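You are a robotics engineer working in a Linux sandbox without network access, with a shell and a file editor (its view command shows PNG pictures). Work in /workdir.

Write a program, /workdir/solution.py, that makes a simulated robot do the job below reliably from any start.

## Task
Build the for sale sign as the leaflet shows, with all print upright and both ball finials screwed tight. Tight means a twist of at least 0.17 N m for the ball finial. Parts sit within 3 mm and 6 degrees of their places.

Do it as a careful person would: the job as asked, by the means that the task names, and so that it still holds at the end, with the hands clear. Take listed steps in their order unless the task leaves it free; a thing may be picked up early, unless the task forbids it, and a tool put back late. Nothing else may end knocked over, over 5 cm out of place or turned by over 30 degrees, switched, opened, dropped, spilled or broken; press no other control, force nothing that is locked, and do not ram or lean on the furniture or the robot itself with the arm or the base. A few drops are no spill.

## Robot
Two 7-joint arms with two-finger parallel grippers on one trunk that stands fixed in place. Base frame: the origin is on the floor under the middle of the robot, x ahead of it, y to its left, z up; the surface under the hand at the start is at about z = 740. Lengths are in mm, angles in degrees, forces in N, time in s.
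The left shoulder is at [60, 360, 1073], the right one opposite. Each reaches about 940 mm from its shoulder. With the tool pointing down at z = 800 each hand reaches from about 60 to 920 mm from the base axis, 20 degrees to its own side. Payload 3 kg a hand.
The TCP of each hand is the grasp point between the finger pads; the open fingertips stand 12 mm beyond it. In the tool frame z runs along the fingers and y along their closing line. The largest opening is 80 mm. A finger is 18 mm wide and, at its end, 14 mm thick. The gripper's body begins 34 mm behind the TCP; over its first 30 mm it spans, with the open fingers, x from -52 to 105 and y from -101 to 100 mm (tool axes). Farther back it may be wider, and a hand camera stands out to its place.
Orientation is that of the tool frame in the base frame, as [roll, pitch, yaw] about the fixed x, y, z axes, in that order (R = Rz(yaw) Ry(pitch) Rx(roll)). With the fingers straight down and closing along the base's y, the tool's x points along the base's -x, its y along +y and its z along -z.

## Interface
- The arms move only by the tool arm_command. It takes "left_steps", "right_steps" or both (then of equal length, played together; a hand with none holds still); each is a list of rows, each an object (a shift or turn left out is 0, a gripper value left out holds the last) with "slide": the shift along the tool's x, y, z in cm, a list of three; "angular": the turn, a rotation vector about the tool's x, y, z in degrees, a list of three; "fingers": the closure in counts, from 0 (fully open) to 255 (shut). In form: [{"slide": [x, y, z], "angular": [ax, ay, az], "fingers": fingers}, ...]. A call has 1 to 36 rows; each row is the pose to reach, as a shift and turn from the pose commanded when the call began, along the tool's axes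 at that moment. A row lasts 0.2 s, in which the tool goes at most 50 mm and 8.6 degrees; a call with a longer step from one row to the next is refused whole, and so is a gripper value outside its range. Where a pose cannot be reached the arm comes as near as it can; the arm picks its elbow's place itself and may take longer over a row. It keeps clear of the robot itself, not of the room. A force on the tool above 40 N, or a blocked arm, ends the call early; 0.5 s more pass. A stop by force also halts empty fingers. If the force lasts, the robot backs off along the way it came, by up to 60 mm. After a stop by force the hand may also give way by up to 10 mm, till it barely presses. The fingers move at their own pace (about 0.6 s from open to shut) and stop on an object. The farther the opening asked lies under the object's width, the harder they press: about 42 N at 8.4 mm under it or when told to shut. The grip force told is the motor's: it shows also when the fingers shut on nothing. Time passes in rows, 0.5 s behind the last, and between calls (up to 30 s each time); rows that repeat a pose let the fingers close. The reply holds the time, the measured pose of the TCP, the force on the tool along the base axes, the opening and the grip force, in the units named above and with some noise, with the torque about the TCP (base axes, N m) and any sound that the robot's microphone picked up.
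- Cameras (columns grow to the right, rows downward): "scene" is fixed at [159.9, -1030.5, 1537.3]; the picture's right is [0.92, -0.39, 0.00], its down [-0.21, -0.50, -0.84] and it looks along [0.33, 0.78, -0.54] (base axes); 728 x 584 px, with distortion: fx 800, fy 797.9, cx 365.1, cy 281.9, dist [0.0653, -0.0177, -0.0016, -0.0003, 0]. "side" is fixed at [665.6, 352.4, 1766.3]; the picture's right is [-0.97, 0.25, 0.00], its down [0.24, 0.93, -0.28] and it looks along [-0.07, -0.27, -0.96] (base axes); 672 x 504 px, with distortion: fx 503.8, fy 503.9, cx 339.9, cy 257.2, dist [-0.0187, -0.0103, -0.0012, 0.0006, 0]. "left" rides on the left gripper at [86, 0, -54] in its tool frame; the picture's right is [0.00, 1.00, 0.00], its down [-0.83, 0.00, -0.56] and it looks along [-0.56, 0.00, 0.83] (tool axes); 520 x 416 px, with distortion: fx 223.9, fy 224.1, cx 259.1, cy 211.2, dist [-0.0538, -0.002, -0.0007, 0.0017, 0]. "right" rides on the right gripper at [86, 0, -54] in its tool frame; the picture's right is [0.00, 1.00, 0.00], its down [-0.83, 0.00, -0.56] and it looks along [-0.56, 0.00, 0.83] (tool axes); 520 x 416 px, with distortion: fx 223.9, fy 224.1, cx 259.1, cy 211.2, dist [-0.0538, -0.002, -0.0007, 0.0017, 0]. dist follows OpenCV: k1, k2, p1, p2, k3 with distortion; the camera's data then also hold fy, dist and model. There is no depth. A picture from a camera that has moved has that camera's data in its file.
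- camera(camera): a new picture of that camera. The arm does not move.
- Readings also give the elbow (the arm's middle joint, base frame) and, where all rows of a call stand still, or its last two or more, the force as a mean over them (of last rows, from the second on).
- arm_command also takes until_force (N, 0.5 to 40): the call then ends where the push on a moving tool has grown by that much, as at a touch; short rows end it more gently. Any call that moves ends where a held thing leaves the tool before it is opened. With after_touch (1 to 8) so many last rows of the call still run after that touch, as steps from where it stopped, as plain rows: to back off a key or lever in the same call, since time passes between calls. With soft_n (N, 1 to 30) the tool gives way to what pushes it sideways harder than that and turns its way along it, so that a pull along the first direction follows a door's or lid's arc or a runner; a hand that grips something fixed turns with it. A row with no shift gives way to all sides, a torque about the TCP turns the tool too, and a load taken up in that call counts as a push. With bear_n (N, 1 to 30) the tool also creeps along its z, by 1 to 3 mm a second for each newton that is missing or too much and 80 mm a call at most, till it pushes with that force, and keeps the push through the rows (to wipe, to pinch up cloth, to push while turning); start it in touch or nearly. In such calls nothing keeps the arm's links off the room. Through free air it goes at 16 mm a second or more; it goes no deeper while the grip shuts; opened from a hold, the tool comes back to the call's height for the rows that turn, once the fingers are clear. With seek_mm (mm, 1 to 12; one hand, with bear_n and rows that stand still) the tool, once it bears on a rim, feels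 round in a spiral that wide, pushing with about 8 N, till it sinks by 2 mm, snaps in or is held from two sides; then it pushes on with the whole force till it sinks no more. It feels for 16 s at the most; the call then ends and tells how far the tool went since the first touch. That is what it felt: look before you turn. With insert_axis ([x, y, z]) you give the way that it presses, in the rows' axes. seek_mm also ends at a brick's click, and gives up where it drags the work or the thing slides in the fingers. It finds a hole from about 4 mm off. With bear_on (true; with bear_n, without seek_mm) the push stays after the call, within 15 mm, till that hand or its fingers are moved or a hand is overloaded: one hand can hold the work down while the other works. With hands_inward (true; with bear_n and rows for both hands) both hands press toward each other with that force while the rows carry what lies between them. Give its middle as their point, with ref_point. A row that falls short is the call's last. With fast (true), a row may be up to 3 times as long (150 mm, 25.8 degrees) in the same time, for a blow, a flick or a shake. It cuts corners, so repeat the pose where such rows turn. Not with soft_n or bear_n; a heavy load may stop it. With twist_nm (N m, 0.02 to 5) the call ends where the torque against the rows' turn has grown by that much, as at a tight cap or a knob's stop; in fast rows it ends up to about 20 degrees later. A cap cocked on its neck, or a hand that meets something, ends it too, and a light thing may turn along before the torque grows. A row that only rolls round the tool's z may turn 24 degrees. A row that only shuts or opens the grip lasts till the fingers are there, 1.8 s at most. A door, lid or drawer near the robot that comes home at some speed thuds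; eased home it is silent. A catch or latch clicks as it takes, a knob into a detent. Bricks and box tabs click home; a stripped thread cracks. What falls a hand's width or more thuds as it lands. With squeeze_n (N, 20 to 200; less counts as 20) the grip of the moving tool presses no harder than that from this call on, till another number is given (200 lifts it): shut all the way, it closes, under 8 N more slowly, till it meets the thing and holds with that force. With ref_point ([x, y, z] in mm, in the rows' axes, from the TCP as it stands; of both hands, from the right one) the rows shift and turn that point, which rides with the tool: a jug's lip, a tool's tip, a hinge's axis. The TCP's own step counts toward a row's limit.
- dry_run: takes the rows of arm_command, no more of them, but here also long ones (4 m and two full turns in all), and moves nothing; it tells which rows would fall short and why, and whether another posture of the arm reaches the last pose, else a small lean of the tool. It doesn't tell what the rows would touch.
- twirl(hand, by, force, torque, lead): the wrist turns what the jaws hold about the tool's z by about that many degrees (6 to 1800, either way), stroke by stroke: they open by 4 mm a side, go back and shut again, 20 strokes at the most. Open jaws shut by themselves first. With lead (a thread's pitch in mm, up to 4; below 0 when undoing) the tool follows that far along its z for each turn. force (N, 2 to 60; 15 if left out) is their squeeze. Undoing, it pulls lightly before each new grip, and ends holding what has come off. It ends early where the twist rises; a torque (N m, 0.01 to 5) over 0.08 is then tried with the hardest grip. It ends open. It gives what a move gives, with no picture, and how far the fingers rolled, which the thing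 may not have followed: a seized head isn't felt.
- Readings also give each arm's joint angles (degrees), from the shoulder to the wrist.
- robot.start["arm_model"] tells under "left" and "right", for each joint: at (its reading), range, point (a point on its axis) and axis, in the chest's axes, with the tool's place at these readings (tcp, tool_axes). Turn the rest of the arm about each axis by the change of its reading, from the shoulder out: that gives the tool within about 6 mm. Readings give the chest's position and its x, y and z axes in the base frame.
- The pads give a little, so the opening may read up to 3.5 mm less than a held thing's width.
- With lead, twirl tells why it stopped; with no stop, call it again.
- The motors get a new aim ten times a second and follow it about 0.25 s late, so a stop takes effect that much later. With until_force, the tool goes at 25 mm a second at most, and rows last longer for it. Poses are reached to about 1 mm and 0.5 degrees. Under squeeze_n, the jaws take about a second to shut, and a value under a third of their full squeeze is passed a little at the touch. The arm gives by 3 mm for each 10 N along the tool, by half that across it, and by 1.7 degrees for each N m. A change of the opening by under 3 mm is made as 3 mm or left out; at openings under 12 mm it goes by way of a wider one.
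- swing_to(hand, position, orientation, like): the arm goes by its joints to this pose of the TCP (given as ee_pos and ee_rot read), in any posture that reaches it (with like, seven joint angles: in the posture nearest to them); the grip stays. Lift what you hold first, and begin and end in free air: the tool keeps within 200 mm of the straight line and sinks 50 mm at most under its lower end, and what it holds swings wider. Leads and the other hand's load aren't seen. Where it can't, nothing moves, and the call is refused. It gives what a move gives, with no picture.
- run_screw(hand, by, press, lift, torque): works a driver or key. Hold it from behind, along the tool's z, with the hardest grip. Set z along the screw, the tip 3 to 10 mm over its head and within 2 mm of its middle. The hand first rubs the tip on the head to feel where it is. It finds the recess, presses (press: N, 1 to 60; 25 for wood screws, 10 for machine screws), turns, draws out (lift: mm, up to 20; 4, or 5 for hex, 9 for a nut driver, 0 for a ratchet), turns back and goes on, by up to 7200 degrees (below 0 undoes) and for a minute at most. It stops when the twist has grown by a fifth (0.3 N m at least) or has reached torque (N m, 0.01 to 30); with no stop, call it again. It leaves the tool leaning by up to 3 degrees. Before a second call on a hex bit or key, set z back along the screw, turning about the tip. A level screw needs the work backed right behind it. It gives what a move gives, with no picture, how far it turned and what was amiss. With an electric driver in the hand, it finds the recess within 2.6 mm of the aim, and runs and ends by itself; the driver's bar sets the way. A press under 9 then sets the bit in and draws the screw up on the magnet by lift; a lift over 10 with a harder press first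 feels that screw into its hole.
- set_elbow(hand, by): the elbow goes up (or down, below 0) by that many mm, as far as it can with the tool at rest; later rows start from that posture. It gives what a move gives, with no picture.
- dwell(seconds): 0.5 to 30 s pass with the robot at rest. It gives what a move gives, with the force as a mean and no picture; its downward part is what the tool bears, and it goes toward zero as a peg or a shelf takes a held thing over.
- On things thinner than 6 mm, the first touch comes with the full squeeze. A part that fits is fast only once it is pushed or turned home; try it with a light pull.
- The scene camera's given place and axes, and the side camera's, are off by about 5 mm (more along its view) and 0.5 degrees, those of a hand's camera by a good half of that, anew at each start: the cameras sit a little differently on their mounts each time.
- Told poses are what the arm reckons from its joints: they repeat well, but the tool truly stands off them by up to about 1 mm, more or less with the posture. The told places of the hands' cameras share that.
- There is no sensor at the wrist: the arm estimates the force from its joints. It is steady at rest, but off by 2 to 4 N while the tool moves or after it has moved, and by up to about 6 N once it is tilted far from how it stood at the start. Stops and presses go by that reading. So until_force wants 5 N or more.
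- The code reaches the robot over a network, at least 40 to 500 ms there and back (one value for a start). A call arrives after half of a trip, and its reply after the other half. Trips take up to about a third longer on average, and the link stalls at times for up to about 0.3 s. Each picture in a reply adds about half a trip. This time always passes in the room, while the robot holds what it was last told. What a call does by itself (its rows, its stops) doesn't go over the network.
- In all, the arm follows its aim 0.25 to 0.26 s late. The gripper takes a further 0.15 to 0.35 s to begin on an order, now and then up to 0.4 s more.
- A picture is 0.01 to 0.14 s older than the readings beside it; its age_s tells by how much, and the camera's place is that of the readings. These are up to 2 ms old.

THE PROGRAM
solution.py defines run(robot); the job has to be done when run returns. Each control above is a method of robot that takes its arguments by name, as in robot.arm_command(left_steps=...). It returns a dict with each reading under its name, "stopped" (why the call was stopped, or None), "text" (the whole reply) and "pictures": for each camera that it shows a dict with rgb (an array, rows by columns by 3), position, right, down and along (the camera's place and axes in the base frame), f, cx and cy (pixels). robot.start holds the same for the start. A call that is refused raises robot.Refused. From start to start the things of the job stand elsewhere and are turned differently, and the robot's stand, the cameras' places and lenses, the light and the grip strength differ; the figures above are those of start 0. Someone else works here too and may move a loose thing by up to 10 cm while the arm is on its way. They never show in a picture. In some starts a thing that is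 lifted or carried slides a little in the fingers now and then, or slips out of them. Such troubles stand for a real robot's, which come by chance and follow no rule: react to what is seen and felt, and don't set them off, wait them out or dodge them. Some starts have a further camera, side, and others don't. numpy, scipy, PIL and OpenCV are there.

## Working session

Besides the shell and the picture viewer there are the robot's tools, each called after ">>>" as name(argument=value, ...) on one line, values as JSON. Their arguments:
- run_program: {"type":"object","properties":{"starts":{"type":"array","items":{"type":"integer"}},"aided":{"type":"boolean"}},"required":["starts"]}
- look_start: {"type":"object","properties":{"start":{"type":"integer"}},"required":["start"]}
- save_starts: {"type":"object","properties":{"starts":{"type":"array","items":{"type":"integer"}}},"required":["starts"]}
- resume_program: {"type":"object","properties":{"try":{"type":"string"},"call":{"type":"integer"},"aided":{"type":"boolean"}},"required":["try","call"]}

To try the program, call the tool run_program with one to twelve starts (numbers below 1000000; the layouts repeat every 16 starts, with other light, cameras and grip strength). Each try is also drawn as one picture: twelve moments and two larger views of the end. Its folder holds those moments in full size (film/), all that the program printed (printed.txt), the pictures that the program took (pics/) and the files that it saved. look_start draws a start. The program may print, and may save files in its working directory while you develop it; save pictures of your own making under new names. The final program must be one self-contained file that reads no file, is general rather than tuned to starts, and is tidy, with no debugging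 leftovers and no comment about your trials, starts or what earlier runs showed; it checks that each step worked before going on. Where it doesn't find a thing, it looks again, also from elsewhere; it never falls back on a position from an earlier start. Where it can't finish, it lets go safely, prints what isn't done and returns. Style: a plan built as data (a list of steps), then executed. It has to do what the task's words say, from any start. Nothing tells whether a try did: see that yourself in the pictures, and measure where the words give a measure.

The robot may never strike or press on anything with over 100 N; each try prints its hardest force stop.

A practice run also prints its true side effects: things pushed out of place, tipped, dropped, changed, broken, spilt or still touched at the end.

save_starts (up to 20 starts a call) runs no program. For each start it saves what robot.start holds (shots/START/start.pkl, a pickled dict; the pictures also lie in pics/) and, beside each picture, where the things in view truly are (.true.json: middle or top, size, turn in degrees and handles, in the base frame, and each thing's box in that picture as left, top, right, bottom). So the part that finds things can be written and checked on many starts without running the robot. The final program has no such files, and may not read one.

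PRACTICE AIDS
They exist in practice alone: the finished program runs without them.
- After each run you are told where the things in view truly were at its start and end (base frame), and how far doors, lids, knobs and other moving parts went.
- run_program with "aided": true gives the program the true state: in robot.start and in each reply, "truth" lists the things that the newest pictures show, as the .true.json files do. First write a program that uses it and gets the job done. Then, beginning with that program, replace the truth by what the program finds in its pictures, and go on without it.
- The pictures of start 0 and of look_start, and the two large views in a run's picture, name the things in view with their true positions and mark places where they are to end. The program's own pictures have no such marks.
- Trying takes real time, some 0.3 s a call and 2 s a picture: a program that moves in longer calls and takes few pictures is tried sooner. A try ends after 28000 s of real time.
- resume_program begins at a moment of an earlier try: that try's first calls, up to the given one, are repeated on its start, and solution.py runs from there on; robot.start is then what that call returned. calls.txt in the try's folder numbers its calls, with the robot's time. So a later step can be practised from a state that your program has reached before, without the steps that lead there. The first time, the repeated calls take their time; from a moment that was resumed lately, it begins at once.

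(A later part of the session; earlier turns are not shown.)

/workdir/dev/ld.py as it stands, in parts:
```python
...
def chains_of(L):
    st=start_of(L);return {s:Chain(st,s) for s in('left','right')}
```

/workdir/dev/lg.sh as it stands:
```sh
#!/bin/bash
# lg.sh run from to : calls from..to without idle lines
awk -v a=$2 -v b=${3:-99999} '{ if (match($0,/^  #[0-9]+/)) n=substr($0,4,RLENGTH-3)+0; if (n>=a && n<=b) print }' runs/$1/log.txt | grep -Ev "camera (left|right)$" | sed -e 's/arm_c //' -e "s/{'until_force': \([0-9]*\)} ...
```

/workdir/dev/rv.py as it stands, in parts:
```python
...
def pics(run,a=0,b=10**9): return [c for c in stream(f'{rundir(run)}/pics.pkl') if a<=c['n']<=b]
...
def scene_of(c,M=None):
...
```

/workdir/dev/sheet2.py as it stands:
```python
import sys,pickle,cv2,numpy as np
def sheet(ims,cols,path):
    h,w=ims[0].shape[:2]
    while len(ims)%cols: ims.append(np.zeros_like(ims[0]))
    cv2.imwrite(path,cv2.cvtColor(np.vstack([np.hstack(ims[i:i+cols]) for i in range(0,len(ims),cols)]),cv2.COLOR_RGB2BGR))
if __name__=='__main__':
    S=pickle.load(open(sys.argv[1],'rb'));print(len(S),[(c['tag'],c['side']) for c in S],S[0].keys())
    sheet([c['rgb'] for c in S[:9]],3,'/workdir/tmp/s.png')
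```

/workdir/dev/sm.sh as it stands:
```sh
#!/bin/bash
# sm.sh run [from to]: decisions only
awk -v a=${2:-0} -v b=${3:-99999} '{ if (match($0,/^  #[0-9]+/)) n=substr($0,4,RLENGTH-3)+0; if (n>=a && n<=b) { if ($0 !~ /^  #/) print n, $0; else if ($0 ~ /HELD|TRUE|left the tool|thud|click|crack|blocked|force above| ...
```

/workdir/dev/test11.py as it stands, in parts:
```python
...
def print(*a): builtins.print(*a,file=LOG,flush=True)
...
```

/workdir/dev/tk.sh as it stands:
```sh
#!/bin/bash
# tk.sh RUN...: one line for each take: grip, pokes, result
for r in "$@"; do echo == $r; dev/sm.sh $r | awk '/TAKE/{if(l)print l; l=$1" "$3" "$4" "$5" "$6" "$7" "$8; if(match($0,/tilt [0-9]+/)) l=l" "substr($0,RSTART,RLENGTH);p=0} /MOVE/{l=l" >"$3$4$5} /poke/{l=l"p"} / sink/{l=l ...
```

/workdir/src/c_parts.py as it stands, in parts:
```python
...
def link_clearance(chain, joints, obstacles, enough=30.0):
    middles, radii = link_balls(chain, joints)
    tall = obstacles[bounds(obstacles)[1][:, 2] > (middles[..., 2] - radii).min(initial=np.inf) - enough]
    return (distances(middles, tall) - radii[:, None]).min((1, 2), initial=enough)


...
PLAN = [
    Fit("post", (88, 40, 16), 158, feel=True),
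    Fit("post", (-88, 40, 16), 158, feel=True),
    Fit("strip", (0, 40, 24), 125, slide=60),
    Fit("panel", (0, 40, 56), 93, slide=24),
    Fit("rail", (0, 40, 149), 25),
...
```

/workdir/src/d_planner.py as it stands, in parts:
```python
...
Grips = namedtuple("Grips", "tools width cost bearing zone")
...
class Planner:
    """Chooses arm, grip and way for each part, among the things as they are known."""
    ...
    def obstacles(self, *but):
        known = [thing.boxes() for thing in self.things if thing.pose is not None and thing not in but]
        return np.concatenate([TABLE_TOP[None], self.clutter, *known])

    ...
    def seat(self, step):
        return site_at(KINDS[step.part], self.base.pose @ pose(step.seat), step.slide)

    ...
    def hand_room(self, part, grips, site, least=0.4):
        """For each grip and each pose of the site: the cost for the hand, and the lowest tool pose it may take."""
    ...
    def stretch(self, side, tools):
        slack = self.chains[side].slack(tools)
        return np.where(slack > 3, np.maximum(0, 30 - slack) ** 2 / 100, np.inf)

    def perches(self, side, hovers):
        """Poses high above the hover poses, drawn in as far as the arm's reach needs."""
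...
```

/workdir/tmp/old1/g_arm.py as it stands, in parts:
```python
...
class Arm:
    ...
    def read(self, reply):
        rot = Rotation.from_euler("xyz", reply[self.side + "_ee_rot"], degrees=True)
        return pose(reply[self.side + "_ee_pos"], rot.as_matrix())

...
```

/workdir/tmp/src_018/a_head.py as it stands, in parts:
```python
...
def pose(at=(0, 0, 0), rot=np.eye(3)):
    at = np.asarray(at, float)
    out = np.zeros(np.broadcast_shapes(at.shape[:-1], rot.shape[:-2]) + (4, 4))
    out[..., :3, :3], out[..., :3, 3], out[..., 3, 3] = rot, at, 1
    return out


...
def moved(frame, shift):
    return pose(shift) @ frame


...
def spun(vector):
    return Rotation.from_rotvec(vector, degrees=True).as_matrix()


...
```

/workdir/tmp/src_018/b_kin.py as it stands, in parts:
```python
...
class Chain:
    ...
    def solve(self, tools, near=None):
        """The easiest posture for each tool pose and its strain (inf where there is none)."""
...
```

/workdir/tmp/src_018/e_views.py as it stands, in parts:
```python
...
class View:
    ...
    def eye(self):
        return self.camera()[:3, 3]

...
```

>>> run_program(starts=[106,108,109,110,114,118,123])

```text
start 106: the program ran to its end; ended at 3351 s after 1281 calls; force stops 0; side effects: none; picture: runs/048_start106/film.png
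truly, at the start (base frame, mm): sign base middle [713.0, -117.0, 827.0], turned -90.0 degrees; phone strip middle [801.0, 204.0, 762.0], turned -93.0 degrees; for sale panel middle [861.0, 201.0, 792.0], turned -93.0 degrees; open house plate middle [741.0, 207.0, 765.0], turned -93.0 degrees; green feature tile middle [678.0, 150.0, 769.0], turned -93.0 degrees; teal feature tile middle [685.0, 270.0, 769.0], turned -93.0 degrees; orange feature tile middle [681.0, 210.0, 769.0], turned -93.0 degrees; grooved post middle [845.0, -338.0, 816.0], turned -84.0 degrees; grooved post middle [859.0, -458.0, 816.0], turned -84.0 degrees; top rail middle [532.0, 74.0, 747.0], turned 126.0 degrees; card holder middle [653.0, -337.0, 757.0], turned 157.0 degrees; business card pack middle [762.0, -374.0, 765.0], turned 112.0 degrees; desk pen middle [852.0, -398.0, 806.0], turned -84.0 degrees; ball finial middle [898.0, -95.0, 752.0], turned -40.0 degrees; ball finial middle [837.0, -225.0, 752.0], turned 151.0 degrees; slotted panel holder middle [771.0, 206.0, 750.0], turned -93.0 degrees
truly, at the end (base frame, mm): sign base middle [595.0, -93.0, 827.0], turned -92.0 degrees; phone strip middle [634.0, -94.0, 780.0], turned -92.0 degrees; for sale panel middle [635.0, -94.0, 842.0], turned -92.0 degrees; open house plate middle [635.0, -94.0, 913.0], turned -92.0 degrees; green feature tile middle [559.0, 36.0, 775.0], turned -92.0 degrees; teal feature tile middle [557.0, -13.0, 775.0], turned -92.0 degrees; orange feature tile middle [555.0, -63.0, 775.0], turned 89.0 degrees; grooved post middle [632.0, -182.0, 822.0], turned 88.0 degrees; grooved post middle [637.0, -6.0, 822.0], turned -92.0 degrees; top rail middle [635.0, -94.0, 896.0], turned 88.0 degrees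; card holder middle [553.0, -150.0, 773.0], turned -91.0 degrees; business card pack middle [401.0, 0.0, 765.0], turned -90.0 degrees; desk pen middle [852.0, -398.0, 806.0], turned -84.0 degrees; ball finial middle [632.0, -182.0, 922.0], turned 85.0 degrees; ball finial middle [637.0, -6.0, 922.0], turned -118.0 degrees; fan blade middle [630.0, -588.0, 766.0], turned 90.0 degrees
Stopped: the hand cannot take the pack to its seat. Not done: fit pack, fit pen.

start 108: the program ran to its end; ended at 2787 s after 1048 calls; force stops 0; side effects: none; picture: runs/048_start108/film.png
truly, at the start (base frame, mm): sign base middle [669.0, -6.0, 827.0], turned -165.0 degrees; phone strip middle [650.0, 222.0, 762.0], turned -96.0 degrees; for sale panel middle [710.0, 216.0, 792.0], turned -96.0 degrees; open house plate middle [591.0, 228.0, 765.0], turned -96.0 degrees; green feature tile middle [525.0, 175.0, 769.0], turned -96.0 degrees; teal feature tile middle [537.0, 294.0, 769.0], turned -96.0 degrees; orange feature tile middle [531.0, 234.0, 769.0], turned -96.0 degrees; grooved post middle [797.0, -264.0, 816.0], turned -93.0 degrees; grooved post middle [791.0, -383.0, 816.0], turned -93.0 degrees; top rail middle [417.0, -120.0, 747.0], turned 109.0 degrees; card holder middle [755.0, -171.0, 757.0], turned -5.0 degrees; business card pack middle [568.0, -370.0, 765.0], turned 175.0 degrees; desk pen middle [794.0, -323.0, 806.0], turned -93.0 degrees; ball finial middle [460.0, 115.0, 752.0], turned -161.0 degrees; ball finial middle [549.0, -269.0, 752.0], turned -76.0 degrees; slotted panel holder middle [620.0, 225.0, 750.0], turned -96.0 degrees
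truly, at the end (base frame, mm): sign base middle [640.0, -67.0, 827.0], turned -135.0 degrees; phone strip middle [668.0, -95.0, 780.0], turned -135.0 degrees; for sale panel middle [668.0, -94.0, 842.0], turned 45.0 degrees; open house plate middle [668.0, -94.0, 913.0], turned -134.0 degrees; green feature tile middle [702.0, 53.0, 775.0], turned -135.0 degrees; teal feature tile middle [666.0, 17.0, 775.0], turned -134.0 degrees; orange feature tile middle [631.0, -18.0, 775.0], turned 45.0 degrees; grooved post middle [606.0, -157.0, 822.0], turned -135.0 degrees; grooved post middle [730.0, -32.0, 822.0], turned -135.0 degrees; top rail middle [668.0, -95.0, 896.0], turned 45.0 degrees; card holder middle [571.0, -79.0, 773.0], turned 45.0 degrees; business card pack middle [571.0, -80.0, 786.0], turned -135.0 degrees; desk pen middle [515.0, -136.0, 804.0], turned 5.0 degrees; ball finial middle [730.0, -32.0, 922.0], turned 128.0 degrees; ball finial middle [606.0, -157.0, 922.0], turned -28.0 degrees; fan blade middle [530.0, -588.0, 766.0], turned 90.0 degrees

start 109: the program ran to its end; ended at 2319 s after 854 calls; force stops 0; side effects: none; picture: runs/048_start109/film.png
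truly, at the start (base frame, mm): sign base middle [753.0, -53.0, 827.0], turned 92.0 degrees; phone strip middle [546.0, 115.0, 762.0], turned -106.0 degrees; for sale panel middle [604.0, 99.0, 792.0], turned -106.0 degrees; open house plate middle [489.0, 131.0, 765.0], turned -106.0 degrees; green feature tile middle [415.0, 90.0, 769.0], turned -106.0 degrees; teal feature tile middle [447.0, 205.0, 769.0], turned -106.0 degrees; orange feature tile middle [431.0, 148.0, 769.0], turned -106.0 degrees; grooved post middle [783.0, -313.0, 816.0], turned -90.0 degrees; grooved post middle [782.0, -433.0, 816.0], turned -90.0 degrees; top rail middle [560.0, -118.0, 747.0], turned 33.0 degrees; card holder middle [429.0, -336.0, 757.0], turned -64.0 degrees; business card pack middle [417.0, -240.0, 765.0], turned 146.0 degrees; desk pen middle [782.0, -373.0, 806.0], turned -90.0 degrees; ball finial middle [572.0, -269.0, 752.0], turned -63.0 degrees; ball finial middle [634.0, -232.0, 752.0], turned -36.0 degrees; post holder middle [782.0, -373.0, 754.0], turned -90.0 degrees
truly, at the end (base frame, mm): sign base middle [751.0, -113.0, 827.0], turned 92.0 degrees; phone strip middle [711.0, -114.0, 780.0], turned 92.0 degrees; for sale panel middle [711.0, -115.0, 842.0], turned -88.0 degrees; open house plate middle [712.0, -115.0, 913.0], turned -88.0 degrees; green feature tile middle [796.0, -240.0, 775.0], turned 92.0 degrees; teal feature tile middle [794.0, -190.0, 775.0], turned -88.0 degrees; orange feature tile middle [793.0, -139.0, 775.0], turned -88.0 degrees; grooved post middle [708.0, -26.0, 822.0], turned 92.0 degrees; grooved post middle [714.0, -202.0, 822.0], turned 92.0 degrees; top rail middle [711.0, -114.0, 896.0], turned 92.0 degrees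; card holder middle [790.0, -54.0, 773.0], turned 92.0 degrees; business card pack middle [789.0, -53.0, 786.0], turned 92.0 degrees; desk pen middle [786.0, 27.0, 804.0], turned -88.0 degrees; ball finial middle [708.0, -26.0, 922.0], turned -73.0 degrees; ball finial middle [714.0, -202.0, 922.0], turned -161.0 degrees; fan blade middle [530.0, -588.0, 766.0], turned 90.0 degrees

start 110: the program ran to its end; ended at 2433 s after 800 calls; force stops 0; side effects: none; picture: runs/048_start110/film.png
truly, at the start (base frame, mm): sign base middle [685.0, -123.0, 827.0], turned -93.0 degrees; phone strip middle [672.0, 209.0, 762.0], turned -117.0 degrees; for sale panel middle [726.0, 182.0, 792.0], turned -117.0 degrees; open house plate middle [619.0, 237.0, 765.0], turned -117.0 degrees; green feature tile middle [538.0, 210.0, 769.0], turned -117.0 degrees; teal feature tile middle [593.0, 317.0, 769.0], turned -117.0 degrees; orange feature tile middle [565.0, 264.0, 769.0], turned -117.0 degrees; grooved post middle [770.0, -330.0, 816.0], turned -90.0 degrees; grooved post middle [770.0, -450.0, 816.0], turned -90.0 degrees; top rail middle [460.0, -95.0, 747.0], turned 150.0 degrees; card holder middle [574.0, -357.0, 757.0], turned -90.0 degrees; business card pack middle [451.0, -404.0, 765.0], turned 174.0 degrees; desk pen middle [770.0, -390.0, 806.0], turned -90.0 degrees; ball finial middle [485.0, -320.0, 752.0], turned -142.0 degrees; ball finial middle [876.0, -354.0, 752.0], turned -20.0 degrees; slotted panel holder middle [646.0, 223.0, 750.0], turned -117.0 degrees
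truly, at the end (base frame, mm): sign base middle [685.0, -123.0, 827.0], turned -93.0 degrees; phone strip middle [725.0, -125.0, 780.0], turned -93.0 degrees; for sale panel middle [724.0, -125.0, 842.0], turned 87.0 degrees; open house plate middle [725.0, -125.0, 913.0], turned -93.0 degrees; green feature tile middle [650.0, 6.0, 775.0], turned -93.0 degrees; teal feature tile middle [649.0, -44.0, 775.0], turned -92.0 degrees; orange feature tile middle [646.0, -94.0, 775.0], turned -92.0 degrees; grooved post middle [729.0, -37.0, 822.0], turned -93.0 degrees; grooved post middle [720.0, -213.0, 822.0], turned -92.0 degrees; top rail middle [724.0, -125.0, 896.0], turned 87.0 degrees; card holder middle [642.0, -179.0, 773.0], turned 87.0 degrees; business card pack middle [642.0, -179.0, 786.0], turned 87.0 degrees; desk pen middle [639.0, -260.0, 804.0], turned 12.0 degrees; ball finial middle [729.0, -37.0, 922.0], turned -90.0 degrees; ball finial middle [721.0, -213.0, 922.0], turned 111.0 degrees; fan blade middle [530.0, -638.0, 766.0], turned 90.0 degrees

start 114: the program ran to its end; ended at 2645 s after 1082 calls; force stops 0; side effects: none; picture: runs/048_start114/film.png
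truly, at the start (base frame, mm): sign base middle [622.0, -79.0, 827.0], turned -91.0 degrees; phone strip middle [708.0, 208.0, 762.0], turned -97.0 degrees; for sale panel middle [767.0, 201.0, 792.0], turned -97.0 degrees; open house plate middle [648.0, 216.0, 765.0], turned -97.0 degrees; green feature tile middle [581.0, 164.0, 769.0], turned -97.0 degrees; teal feature tile middle [596.0, 283.0, 769.0], turned -97.0 degrees; orange feature tile middle [589.0, 223.0, 769.0], turned -97.0 degrees; grooved post middle [737.0, -290.0, 816.0], turned -82.0 degrees; grooved post middle [754.0, -409.0, 816.0], turned -82.0 degrees; top rail middle [450.0, -85.0, 747.0], turned -94.0 degrees; card holder middle [453.0, -296.0, 757.0], turned 108.0 degrees; business card pack middle [752.0, 6.0, 765.0], turned -132.0 degrees; desk pen middle [746.0, -350.0, 806.0], turned -82.0 degrees; ball finial middle [351.0, -347.0, 752.0], turned -130.0 degrees; ball finial middle [567.0, -443.0, 752.0], turned -134.0 degrees; slotted panel holder middle [678.0, 212.0, 750.0], turned -97.0 degrees
truly, at the end (base frame, mm): sign base middle [622.0, -79.0, 827.0], turned -91.0 degrees; phone strip middle [662.0, -80.0, 780.0], turned -91.0 degrees; for sale panel middle [663.0, -80.0, 842.0], turned 89.0 degrees; open house plate middle [662.0, -80.0, 913.0], turned -91.0 degrees; green feature tile middle [585.0, 50.0, 775.0], turned -92.0 degrees; teal feature tile middle [584.0, 0.0, 775.0], turned -91.0 degrees; orange feature tile middle [583.0, -50.0, 775.0], turned -91.0 degrees; grooved post middle [664.0, 8.0, 822.0], turned 89.0 degrees; grooved post middle [660.0, -168.0, 822.0], turned -91.0 degrees; top rail middle [662.0, -80.0, 896.0], turned -91.0 degrees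; card holder middle [581.0, -136.0, 773.0], turned 89.0 degrees; business card pack middle [581.0, -136.0, 786.0], turned 89.0 degrees; desk pen middle [579.0, -217.0, 804.0], turned -62.0 degrees; ball finial middle [664.0, 8.0, 922.0], turned -73.0 degrees; ball finial middle [660.0, -168.0, 922.0], turned -69.0 degrees; fan blade middle [530.0, -638.0, 766.0], turned 90.0 degrees

start 118: the program ran to its end; ended at 2131 s after 800 calls; force stops 0; side effects: none; picture: runs/048_start118/film.png
truly, at the start (base frame, mm): sign base middle [748.0, 37.0, 827.0], turned 65.0 degrees; phone strip middle [652.0, 358.0, 762.0], turned -89.0 degrees; for sale panel middle [712.0, 360.0, 792.0], turned -89.0 degrees; open house plate middle [592.0, 357.0, 765.0], turned -89.0 degrees; green feature tile middle [533.0, 296.0, 769.0], turned -89.0 degrees; teal feature tile middle [531.0, 416.0, 769.0], turned -89.0 degrees; orange feature tile middle [532.0, 356.0, 769.0], turned -89.0 degrees; grooved post middle [852.0, -179.0, 816.0], turned -91.0 degrees; grooved post middle [850.0, -298.0, 816.0], turned -91.0 degrees; top rail middle [499.0, 139.0, 747.0], turned -125.0 degrees; card holder middle [529.0, -175.0, 757.0], turned -8.0 degrees; business card pack middle [707.0, -311.0, 765.0], turned 105.0 degrees; desk pen middle [851.0, -238.0, 806.0], turned -91.0 degrees; ball finial middle [490.0, -109.0, 752.0], turned 50.0 degrees; ball finial middle [779.0, -338.0, 752.0], turned -112.0 degrees; slotted panel holder middle [622.0, 358.0, 750.0], turned -89.0 degrees
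truly, at the end (base frame, mm): sign base middle [691.0, 36.0, 827.0], turned 66.0 degrees; phone strip middle [655.0, 53.0, 780.0], turned -114.0 degrees; for sale panel middle [654.0, 53.0, 842.0], turned -114.0 degrees; open house plate middle [655.0, 52.0, 913.0], turned -114.0 degrees; green feature tile middle [674.0, -96.0, 775.0], turned -115.0 degrees; teal feature tile middle [695.0, -51.0, 775.0], turned 66.0 degrees; orange feature tile middle [716.0, -5.0, 775.0], turned 65.0 degrees; grooved post middle [618.0, -27.0, 822.0], turned 65.0 degrees; grooved post middle [690.0, 133.0, 822.0], turned -114.0 degrees; top rail middle [654.0, 52.0, 896.0], turned -114.0 degrees; card holder middle [751.0, 72.0, 773.0], turned -114.0 degrees; business card pack middle [752.0, 73.0, 786.0], turned 66.0 degrees; desk pen middle [785.0, 146.0, 804.0], turned -24.0 degrees; ball finial middle [618.0, -27.0, 922.0], turned -51.0 degrees; ball finial middle [691.0, 133.0, 922.0], turned -143.0 degrees; fan blade middle [580.0, -488.0, 766.0], turned 90.0 degrees

start 123: the program ran to its end; ended at 2372 s after 827 calls; force stops 0; side effects: none; picture: runs/048_start123/film.png
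truly, at the start (base frame, mm): sign base middle [597.0, -120.0, 827.0], turned -87.0 degrees; phone strip middle [561.0, 186.0, 762.0], turned -101.0 degrees; for sale panel middle [620.0, 175.0, 792.0], turned -101.0 degrees; open house plate middle [502.0, 198.0, 765.0], turned -101.0 degrees; green feature tile middle [432.0, 150.0, 769.0], turned -101.0 degrees; teal feature tile middle [455.0, 268.0, 769.0], turned -101.0 degrees; orange feature tile middle [444.0, 209.0, 769.0], turned -101.0 degrees; grooved post middle [753.0, -319.0, 816.0], turned -81.0 degrees; grooved post middle [771.0, -437.0, 816.0], turned -81.0 degrees; top rail middle [408.0, -373.0, 747.0], turned 3.0 degrees; card holder middle [582.0, -471.0, 757.0], turned -72.0 degrees; business card pack middle [726.0, -162.0, 765.0], turned -122.0 degrees; desk pen middle [762.0, -378.0, 806.0], turned -81.0 degrees; ball finial middle [441.0, -166.0, 752.0], turned 52.0 degrees; ball finial middle [460.0, -285.0, 752.0], turned -134.0 degrees; slotted panel holder middle [532.0, 192.0, 750.0], turned -101.0 degrees
truly, at the end (base frame, mm): sign base middle [597.0, -120.0, 827.0], turned -87.0 degrees; phone strip middle [637.0, -117.0, 780.0], turned -87.0 degrees; for sale panel middle [636.0, -118.0, 842.0], turned -87.0 degrees; open house plate middle [637.0, -117.0, 913.0], turned -87.0 degrees; green feature tile middle [550.0, 6.0, 775.0], turned -86.0 degrees; teal feature tile middle [552.0, -45.0, 775.0], turned -87.0 degrees; orange feature tile middle [555.0, -94.0, 775.0], turned 94.0 degrees; grooved post middle [642.0, -205.0, 822.0], turned -86.0 degrees; grooved post middle [632.0, -29.0, 822.0], turned -87.0 degrees; top rail middle [638.0, -118.0, 896.0], turned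 93.0 degrees; card holder middle [560.0, -180.0, 773.0], turned 94.0 degrees; business card pack middle [560.0, -180.0, 786.0], turned -87.0 degrees; desk pen middle [565.0, -260.0, 804.0], turned 124.0 degrees; ball finial middle [642.0, -205.0, 922.0], turned -41.0 degrees; ball finial middle [632.0, -30.0, 922.0], turned 30.0 degrees; fan blade middle [530.0, -638.0, 766.0], turned 90.0 degrees
```

```bash
cd /workdir; dev/tk.sh 048_start106 | tail -32; grep -hE "TROUBLE|HITCH" runs/048_start1*/log.txt | sort | uniq -c | sort -rn; cat runs/048_*/printed.txt
```

```text
== 048_start106
54 rail right 1 w 26.0 [0. tilt 0
152 finial right 10 w 39.0 [-3.5 tilt 45
193 post right 1 w 24.0 [0. tilt 8 >seat08pp s0.8 ok?
230 post right 1 w 24.0 [0. tilt 15 >seat015pp s0.8 ok?
269 strip left 51 w 4.0 [-75. tilt 52 >hand4340 >seat1315p s-0.0 ok?
324 panel left 15 w 4.0 [-10. tilt 30 >seat130p s0.6 ok?
363 rail right 1 w 26.0 [0. tilt 0 >seat00p s0.1 ok?
402 finial left 7 w 24.0 [3.5 tilt 45 >seat245pp s-0.3 ok? ok? ok?
468 finial right 38 w 39.0 [3.5 tilt 8 >hand3292 >seat360pp s-0.2 ok? ok? ok?
553 plate left 0 w 4.0 [0. tilt 0 >seat00p s-1.3 ok?
590 orange tile left 3 w 42.0 tilt 0 >seat00p s1.3 ok?
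626 teal tile left 6 w 6.0 tilt 45 >seat245p s0.3 ok?
662 green tile left 0 w 6.0 tilt 15 >seat015pp s7.5 s9.8 s9.7 s10.5 s9.7 s9.6 s10.5 s9.8 !715 >seat1012p s10.0 s9.9 s-0.3 ok?
761 holder right 9 w 24.0 [39.5 tilt 52 >seat352p s-0.7 ok?
798 pack right 33 w 15.0 [0. tilt 0 >table330
837 pack right 8 w 15.0 [-39.5 tilt 52 >seat353 !857 >table3553
888 pack right 8 w 15.0 [-39.5 tilt 52 >seat353 !908 >table3553
940 pack right 8 w 15.0 [39.5 tilt 52 >seat352 !960 >table3553
992 pack right 8 w 15.0 [39.5 tilt 53 >seat352 !1012 >table3553
1042 pack right 8 w 15.0 [39.5 tilt 52 >seat352 !1062 >table3553
1093 pack right 8 w 15.0 [39.5 tilt 52 >seat452 !1113 >table3553
1145 pack right 8 w 15.0 [39.5 tilt 52 >seat352 !1165 >table3553
1197 pack right 8 w 15.0 [39.5 tilt 52 >seat452 !1217
      8 HITCH the hand cannot take the pack to its seat
      3 TROUBLE the pen does not sit in its seat
      2 TROUBLE the part has slipped out of the right hand
      2 HITCH the finial has slid between the fingers
      1 TROUBLE the panel is not where it was
      1 TROUBLE the panel does not go in
      1 TROUBLE the pack is not where it was
      1 TROUBLE the green tile does not go in
      1 HITCH the teal tile has slid between the fingers
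      1 HITCH the post has slid between the fingers
      1 HITCH the pack has slid between the fingers
Stopped: the hand cannot take the pack to its seat. Not done: fit pack, fit pen.
```

View /workdir/runs/048_start106/film.png

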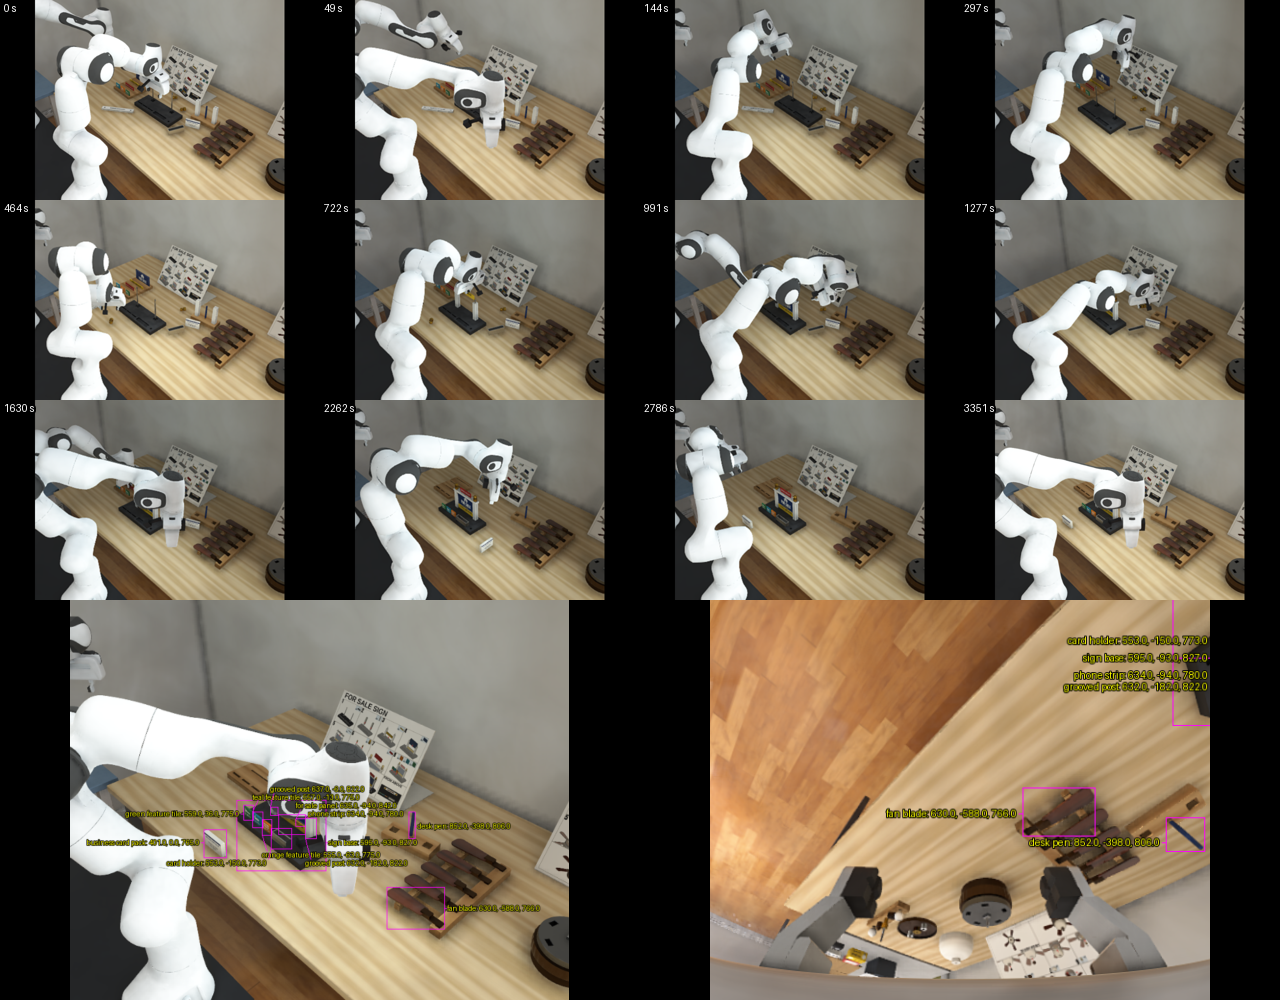

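```bash
cd /workdir && dev/lg.sh 048_start106 835 915 | cut -c1-190 | grep -v swing | head -90
```

```text
 #836 2281s r n9 [509, -406, 891.2] F [-1, 1, -0.9] o 79.9 
 identify pack 0.97 [(np.float64(0.9), np.float64(0.85)), (np.float64(0.9), np.float64(0.84)), (np.float64(0.9), np.float64(0.73)), (np.float64(0.9), np.float64(0.72))]
 print [17, -16, -16, 17, 17]
TAKE pack right 8 w 15.0 [-39.5 0. 46. ] z [ 0.8 0. -0.6] tilt 52
 #838 2287s r n6 [509, -407, 1100.2] F [-0, 2, -2.0] o 79.9 
 #840 2291s r n1 [558, -389, 1100.1] F [1, 1, -3.5] o 79.9 {'f': 80} 
 #842 2293s r n3 [558, -389, 1000.6] F [1, 0, -4.9] o 79.9 
 #843 2300s r n4 [558, -389, 845.8] F [2, 0, -2.5] o 79.9 u14 
 sighted [-0. -0.4] -0.2 s 0.95 0.94 bar 0.66
 #845 2302s r n1 [558, -389, 846.1] F [2, 0, -2.5] o 39.2 {'f': 39} 
 #846 2304s r n2 [558, -389, 806.3] F [2, -0, -3.0] o 39.2 u14 
 #847 2307s r n7 [558, -389, 786.0] F [1, -0, -3.1] o 39.2 u8 
 #848 2308s r n1 [558, -389, 786.0] F [1, -0, -2.8] o 15.1 g26 {'f': 0} 
 #849 2310s r n1 [558, -389, 811.0] F [3, 0, -3.7] o 15.1 g26 u15 
 #850 2312s r n8 [558, -389, 1100.1] F [1, 0, -4.4] o 15.1 g26 
MOVE ('seat', 3, 53, None)
 #852 2316s r n2 [551, -188, 1025.5] F [-1, 4, -1.9] o 15.1 g26 
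 #853 2324s r n5 [550, -188, 849.9] F [-0, 2, -2.9] o 15.1 g26 u10 
 lookout 5.3 [ 141.3 -117.5 79.6]
 #855 2330s l n8 [531, -73, 906.0] F [2, -0, 0.4] o 79.6 
 anchor right [-0.1 0.2 0.2] s 0.8 0.96 0.88
 anchor left [ 0.6 -0.5 0.3] s 0.78 0.91 0.8
 anchor right [0. 0. 0.2] s 0.82 0.97 0.9
 gauge [0. 0. 0.1] [-0.3 -0.4 -0.4] s 0.91 0.95 0.91
HITCH the hand cannot take the pack to its seat
MOVE ('table', 35, 53, None)
 #858 2336s l n6 [531, -73, 1099.7] F [3, -0, 0.8] o 79.6 
 #860 2341s r n1 [550, -188, 874.6] F [-0, 3, -2.4] o 15.1 g26 u15 
 #861 2343s r n7 [551, -188, 1100.0] F [0, 2, -2.6] o 15.1 g26 
 #863 2348s r n2 [399, 39, 1025.1] F [1, 1, -2.6] o 15.1 g26 
 #864 2357s r n6 [400, 38, 811.3] F [0, 1, -2.2] o 15.1 g25 u10 
 lookout 8.9 [192.3 214.6 60.1]
 lookout 11.5 [ 186.2 -207.9 -22.7]
 #867 2368s l n6 [509, -30, 959.3] F [0, -1, -1.5] o 79.6 
 gauge [-0.2 0.2 0.4] [-0.2 -0.4 -0.4] s 0.93 1.0 0.97
 #870 2371s r n1 [399, 38, 796.3] F [1, 3, -1.5] o 15.1 g26 u14 
 #871 2373s r n9 [399, 38, 786.4] F [1, 1, -1.7] o 15.1 g26 u5 @8: TOUCH
 #872 2374s r n1 [399, 38, 786.4] F [0, 1, -2.0] o 29.2 {'f': 29} 
 #873 2377s r n2 [399, 38, 836.8] F [1, 1, -3.2] o 29.2 u20 
 #874 2380s l n5 [509, -29, 1099.9] F [-0, -1, -2.5] o 79.6 
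 #876 2388s r n8 [400, 39, 1099.3] F [1, 1, -1.5] o 29.2 
 #877 2389s r n1 [400, 39, 1099.4] F [1, 1, -1.8] o 79.9 {'f': 80} 
 #879 2394s r n9 [434, 39, 881.2] F [-0, 1, -0.4] o 79.9 
 #881 2397s r n6 [433, 38, 1099.9] F [1, 0, -2.2] o 79.9 
 #883 2404s r n9 [417, 49, 881.0] F [1, 2, -1.8] o 79.9 
 #885 2407s r n6 [417, 48, 1100.0] F [0, 0, -1.5] o 79.9 
 #887 2414s r n9 [400, -20, 891.5] F [-0, 1, 1.1] o 79.9 
 identify pack 0.97 [(np.float64(0.87), np.float64(0.85)), (np.float64(0.87), np.float64(0.85)), (np.float64(0.89), np.float64(0.79)), (np.float64(0.89), np.float64(0.8))]
 print [12, -7, -7, 12, 12]
TAKE pack right 8 w 15.0 [-39.5 0. 46. ] z [ 0.8 0. -0.6] tilt 52
 #889 2420s r n6 [399, -20, 1100.5] F [-2, 0, -1.5] o 79.9 
 #891 2423s r n1 [400, 38, 1100.3] F [0, 0, 0.1] o 79.9 {'f': 80} 
 #893 2425s r n3 [400, 39, 1000.3] F [1, 1, -2.8] o 79.9 
 #894 2432s r n4 [400, 39, 846.4] F [1, 1, -1.2] o 79.9 u14 
 sighted [-0. 0.2] -0.2 s 0.95 0.95 bar 0.66
 #896 2434s r n1 [400, 39, 846.6] F [1, 1, -1.3] o 38.9 {'f': 39} 
 #897 2437s r n2 [400, 39, 806.1] F [2, 1, -1.8] o 38.9 u14 
 #898 2439s r n7 [400, 39, 786.2] F [2, 0, -2.1] o 38.9 u8 
 #899 2440s r n1 [400, 39, 786.4] F [2, 0, -2.2] o 15.1 g26 {'f': 0} 
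 #900 2442s r n1 [400, 38, 811.5] F [1, -0, -3.9] o 15.1 g26 u15 
 #901 2444s r n8 [400, 39, 1099.8] F [1, 0, -4.0] o 15.1 g26 
MOVE ('seat', 3, 53, None)
 #903 2449s r n2 [550, -189, 1026.3] F [-2, 3, -1.3] o 15.1 g26 
 #904 2457s r n5 [551, -188, 851.0] F [0, 3, -2.2] o 15.1 g26 u10 
 lookout 5.3 [ 141.5 -117.7 79.7]
 #906 2463s l n8 [532, -73, 906.2] F [2, -1, 1.4] o 79.6 
 anchor right [ 0.2 -0.1 0.5] s 0.78 0.95 0.87
 anchor left [-0.1 -0.8 0.6] s 0.75 0.94 0.8
 anchor right [ 0. -0. 0.5] s 0.78 0.95 0.87
 gauge [-0.3 0. 0.2] [-0.3 -0.3 -0.5] s 0.91 0.95 0.91
HITCH the hand cannot take the pack to its seat
MOVE ('table', 35, 53, None)
 #909 2469s l n6 [532, -73, 1100.4] F [3, -0, 1.3] o 79.6 
 #911 2474s r n1 [551, -189, 875.6] F [-0, 1, -3.1] o 15.1 g26 u15 
 #912 2476s r n7 [551, -189, 1100.8] F [-2, 2, -3.1] o 15.1 g26 
 #914 2481s r n2 [400, 39, 1025.9] F [3, 0, -3.8] o 15.1 g26 
 #915 2490s r n6 [400, 39, 811.7] F [0, 0, -2.3] o 15.1 g26 u10 
 lookout 8.9 [192.2 214.7 60.8]
```

```bash
cd /workdir && cat dev/rv.py dev/snap.py | head -60
```

```text
exec(open('/workdir/dev/ld.py').read())
from sheet2 import sheet
def stream(p):
    f=open(p,'rb')
    while True:
        try: yield pickle.load(f)
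        except Exception: return
def rundir(run): return glob.glob(f'/workdir/runs/{run}')[0]
def pics(run,a=0,b=10**9): return [c for c in stream(f'{rundir(run)}/pics.pkl') if a<=c['n']<=b]
def tool_of(c):
    s=c['side'];return pose(c['last'][s+'_ee_pos'],Rotation.from_euler('xyz',c['last'][s+'_ee_rot'],degrees=True).as_matrix())
def blinds_of(c):
    if 'blinds' in c: return c['blinds']
    t=tool_of(c);return np.concatenate([(t@hand_boxes(c['last'][c['side']+'_opening']))[:6],[t@PALM]])
def view_of(c,S): return View(c,c['side'],tool_of(c),S.mounts,blinds_of(c),S.boxes(),c.get('tone'))
K0=pose((86.1,0,-53.65),turn('y',-34.21)@turn('z',90))
def calibrated(run,fresh=False):
    p=f'/workdir/tmp/cal_{run}.pkl'
    if fresh or not os.path.exists(p):
        P=[c for c in pics(run,0,70) if c['last'][c['side']+'_opening']>79][:18];S=Scene({'left':K0.copy(),'right':K0.copy()});V=[view_of(c,S) for c in P]
        S.survey(V,'base');ok=S.calibrate(V);pickle.dump((S.mounts,S.base.pose,ok),open(p,'wb'))
    return pickle.load(open(p,'rb'))
def scene_of(c,M=None):
    S=Scene(dict(M or c['mounts']));S.held=None
    for t,(name,p,fitted,held),st in zip(S.things,c['belief'],c['steps']):
        t.pose,t.fitted=p,fitted
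        if name=='pen' and p is not None and not c.get('ver'): t.pose=p@pose((0,0,31))
        if st!=(): t.steps=(PLAN[st],)
        if held: S.held=t
        if held or fitted: t.holder=None
    return S
def draw(v,things,k=1,col=(255,0,255)):
    im=cv2.resize(v.rgb.clip(0,255).astype(np.uint8),None,fx=k,fy=k,interpolation=cv2.INTER_CUBIC)
    for b in things:
        c=carry(b,CORNERS)
        for i in range(8):
            for j in (1,2,4):
                if i&j==0:
                    p=(v.project(c[i]+np.linspace(0,1,9)[:,None]*(c[i|j]-c[i]))+.5)*k-.5
                    if abs(p).max()<1500*k: cv2.polylines(im,[(p*16).astype(np.int32)],False,col,1,cv2.LINE_AA,4)
    return im
def dots(v,outs,k=2,crop=None):
    im=draw(v,[],k)
    for o in outs:
        if o.view is v:
            for p,c in zip(o.pixels,o.contrast(np.zeros(1))[:,0]): cv2.circle(im,tuple(((p+.5)*k-.5).round().astype(int).tolist()),1,(0,255,0) if c>.3 else (255,0,0) if c<-.1 else (255,255,0),-1)
    return im if crop is None else cut(im,v,crop,k)
def cut(im,v,centre,k,w=520,h=416):
    p=(v.project(np.array(centre,float))*k).astype(int);x=int(np.clip(p[0]-w//2,0,im.shape[1]-w));y=int(np.clip(p[1]-h//2,0,im.shape[0]-h));return im[y:y+h,x:x+w].copy()
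def show(run,ns,path='/workdir/tmp/s.png',cols=3,boxes=True):
    ims=[]
    for c in stream(f'{rundir(run)}/pics.pkl'):
        if c['n'] in ns:
            S=scene_of(c);im=draw(view_of(c,S),S.boxes()) if boxes else c['rgb'].copy();cv2.putText(im,f'#{c["n"]}',(4,14),0,.5,(255,255,255));ims.append(im)
    sheet(ims,cols,path)
def mid_of(part,at): return (at@part.kind.centre@pose((0,0,-15.5*(part.name=='pen'))))[:3,3]
def true_of(c,name):
    return [t for t in c['truth'] or [] if NAMES.get(t['name'])==name]
# snapshots of the table before each take, per layout
src=open('/workdir/dev/p1.py').read().split("if __name__")[0];exec(src)
```

```bash
cd /workdir && cat > tmp/d1.py <<'E'
exec(open('/workdir/dev/rv.py').read())
c=pics('048_start106',857,857)[0];S=scene_of(c);P=Planner(chains_of(10),S.things)
part=S.held;step=PLAN[14];g=c['grip']
for d in [np.eye(4), pose(rot=spun(np.array([.3,.4,.4]))),pose(rot=spun(np.array([-.3,-.4,-.4]))),pose(rot=spun(np.array([.3,-.4,.4])))]:
    grips=Grips(np.array([g@d]),np.array([15.]),0,0,0);site=P.seat(step)
    cost,tools=P.hand_room(part,grips,site,-1.5);print(cost,P.stretch('right',tools))
    i=cost[0].argmin();t=tools[0,i];ch=P.chains['right'];j,s=ch.solve(t[None]);print(j,s,link_clearance(ch,j,P.obstacles(part)))
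    h=moved(t,(0,0,215));j2,s2=ch.solve(h[None],j);print(j2,s2);pp=P.perches('right',h[None]);print(ch.solve(pp,j2))
print(c['last']['right_joint angles'])
E
python3 tmp/d1.py
```

```text
[[inf 2.9]] [[0. 0.]]
[[ 16.9  28.1 -10.1 128.8  83.8  56.5  29. ]] [0.6] [30.]
[[-36.4  -0.8  41.8 133.7  64.9  61.   56. ]] [0.6]
(array([[-51.9, -12.3,  53. , 129.7,  67. ,  73.9,  62. ]]), array([0.8]))
[[inf  3.]] [[0. 0.]]
[[-13.5  29.6  21.1 129.3  73.4  44.6  32. ]] [0.6] [30.]
[[-67.5  -1.1  72.5 133.4  65.5  62.1  56. ]] [1.]
(array([[-54.8, -12.7,  55.5, 129.5,  67.6,  75.1,  62. ]]), array([0.8]))
[[inf 2.9]] [[0. 0.]]
[[  8.8  27.5  -1.5 129.1  81.5  52.5  29. ]] [0.6] [30.]
[[  9.4  -0.8  -3.7 133.9  64.4  60.   56. ]] [0.3]
(array([[ -2.4,  -7.5,   6.9, 130.6,  60.2,  66. ,  65. ]]), array([0.3]))
[[inf 2.9]] [[0. 0.]]
[[ -9.3  28.8  17.  129.3  74.7  45.6  32. ]] [0.5] [30.]
[[-75.7  -3.   80.6 133.3  66.1  63.   56. ]] [1.2]
(array([[-58.4, -14.2,  58.6, 129.3,  68.1,  76. ,  62. ]]), array([0.9]))
[38.5, 25.3, -32.9, 130.9, 85.6, 64.8, 33.0]
```

```bash
cd /workdir && for s in 108 109 110 114 118 123; do G='!|==|ppp|s[0-9.-]+ s' dev/tk.sh 048_start$s; done; W=170 dev/sm.sh 048_start106 685 750 | grep -v anchor
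```

```text
== 048_start108
129 post right 1 w 24.0 [0. tilt 0 >seat00 !149 >seat00 !154 ok?
392 finial right 7 w 24.0 [-3.5 tilt 38 >seat252 !412 >seat363 !423 >seat354pp s0.3 ok? ok? ok?
630 teal tile left 6 w 6.0 tilt 45 >seat245 !650 >seat247p s0.2 ok?
793 pack right 8 w 15.0 [39.5 tilt 45 !799
840 pack right 9 w 15.0 [39.5 tilt 45 >seat445 !860 >hand3258 >seat352p s-1.8 ok?
905 pen right 0 w 11.0 [0. tilt 0 >seat00pp s-0.1 ok? ok? !955 ok?
== 048_start109
257 rail right 1 w 26.0 [0. tilt 0 !269
== 048_start110
223 panel left 1 w 4.0 [10. tilt 22 !229
415 finial left 37 w 39.0 [-3.5 tilt 15 >hand3262 >seat360pppp s1.4 ok? ok? ok?
622 green tile left 1 w 6.0 tilt 8 >seat08ppp s0.5 ok?
== 048_start114
185 panel left 0 w 4.0 [0. tilt 0 >seat00pppppppppppppppp !317 >seat43p s0.6 ok?
661 green tile left 1 w 6.0 tilt 15 >seat015ppppp s-0.5 ok?
846 pen right 0 w 11.0 [0. tilt 0 >seat00pp s-0.0 ok? ok? !896 ok?
937 pen right 0 w 11.0 [0. tilt 3 >seat00pp s0.1 ok? ok? !987 ok?
== 048_start118
491 orange tile left 5 w 42.0 tilt 8 >seat18ppp s-1.9 ok?
== 048_start123
510 plate right 0 w 4.0 [0. tilt 0 >seat00pppppp s-1.2 ok?
685 gauge [0.1 0.1 0.4] [0. -1.2 -0.1] s 0.92 0.93 0.64
691 gauge [-0.5 -0. 1.3] [0.2 -2.9 -0.1] s 0.84 0.95 0.54
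691 poke [0. 0.] 0.0 foot [-2.9 0.2 -2.1] -1.0
698 gauge [-2.4 -0.1 0.9] [0. 1.4 -0.2] s 0.78 1.0 0.64
698 poke [0. 0.] 0.0 foot [-2.8 0.9 -4.3] -3.8
699 sink left 7.5 height 0.0
701 sink left 9.8 height 0.0
703 sink left 9.7 height 0.0
705 sink left 10.5 height 0.0
708 sink left 9.7 height 0.0
710 sink left 9.6 height 0.0
712 sink left 10.5 height 0.0
714 sink left 9.8 height 0.0
715 TROUBLE the green tile does not go in
733 follow base [0.58, 0.07, 0.64, 0.06, 0.05, 0.06, 0.13, 0.07, 0.06] 0.87 [-1.2 1.7] 0
733 follow rack [0.8, 0.8, 0.8, 0.3, 0.3, 0.21, 0.21, 0.2, 0.2] 0.97 [-0. -0.7] 0
733 follow stand [0.6, 0.6, 0.6, 0.2, 0.2, 0.12, 0.12, 0.12, 0.12] 0.94 [0.2 -0.6] 0
733 AWKWARD []
733 MOVE ('seat', 10, 12, None)
737 lookout 9.6 [-117.8 -153.6 -59.4]
741 gauge [2.9 -0.4 -3.1] [-0.2 1.2 0.2] s 0.81 0.89 0.59
744 gauge [-0.1 0.5 0.8] [0.1 1. 0.1] s 0.92 0.93 0.61
748 gauge [0.2 -0. 0.1] [-0. -0.3 0.1] s 0.88 0.99 0.51
748 poke [0. 0.] 0.0 foot [0.1 -0.5 -1.8] -1.6
749 sink left 10.0 height 0.0
```

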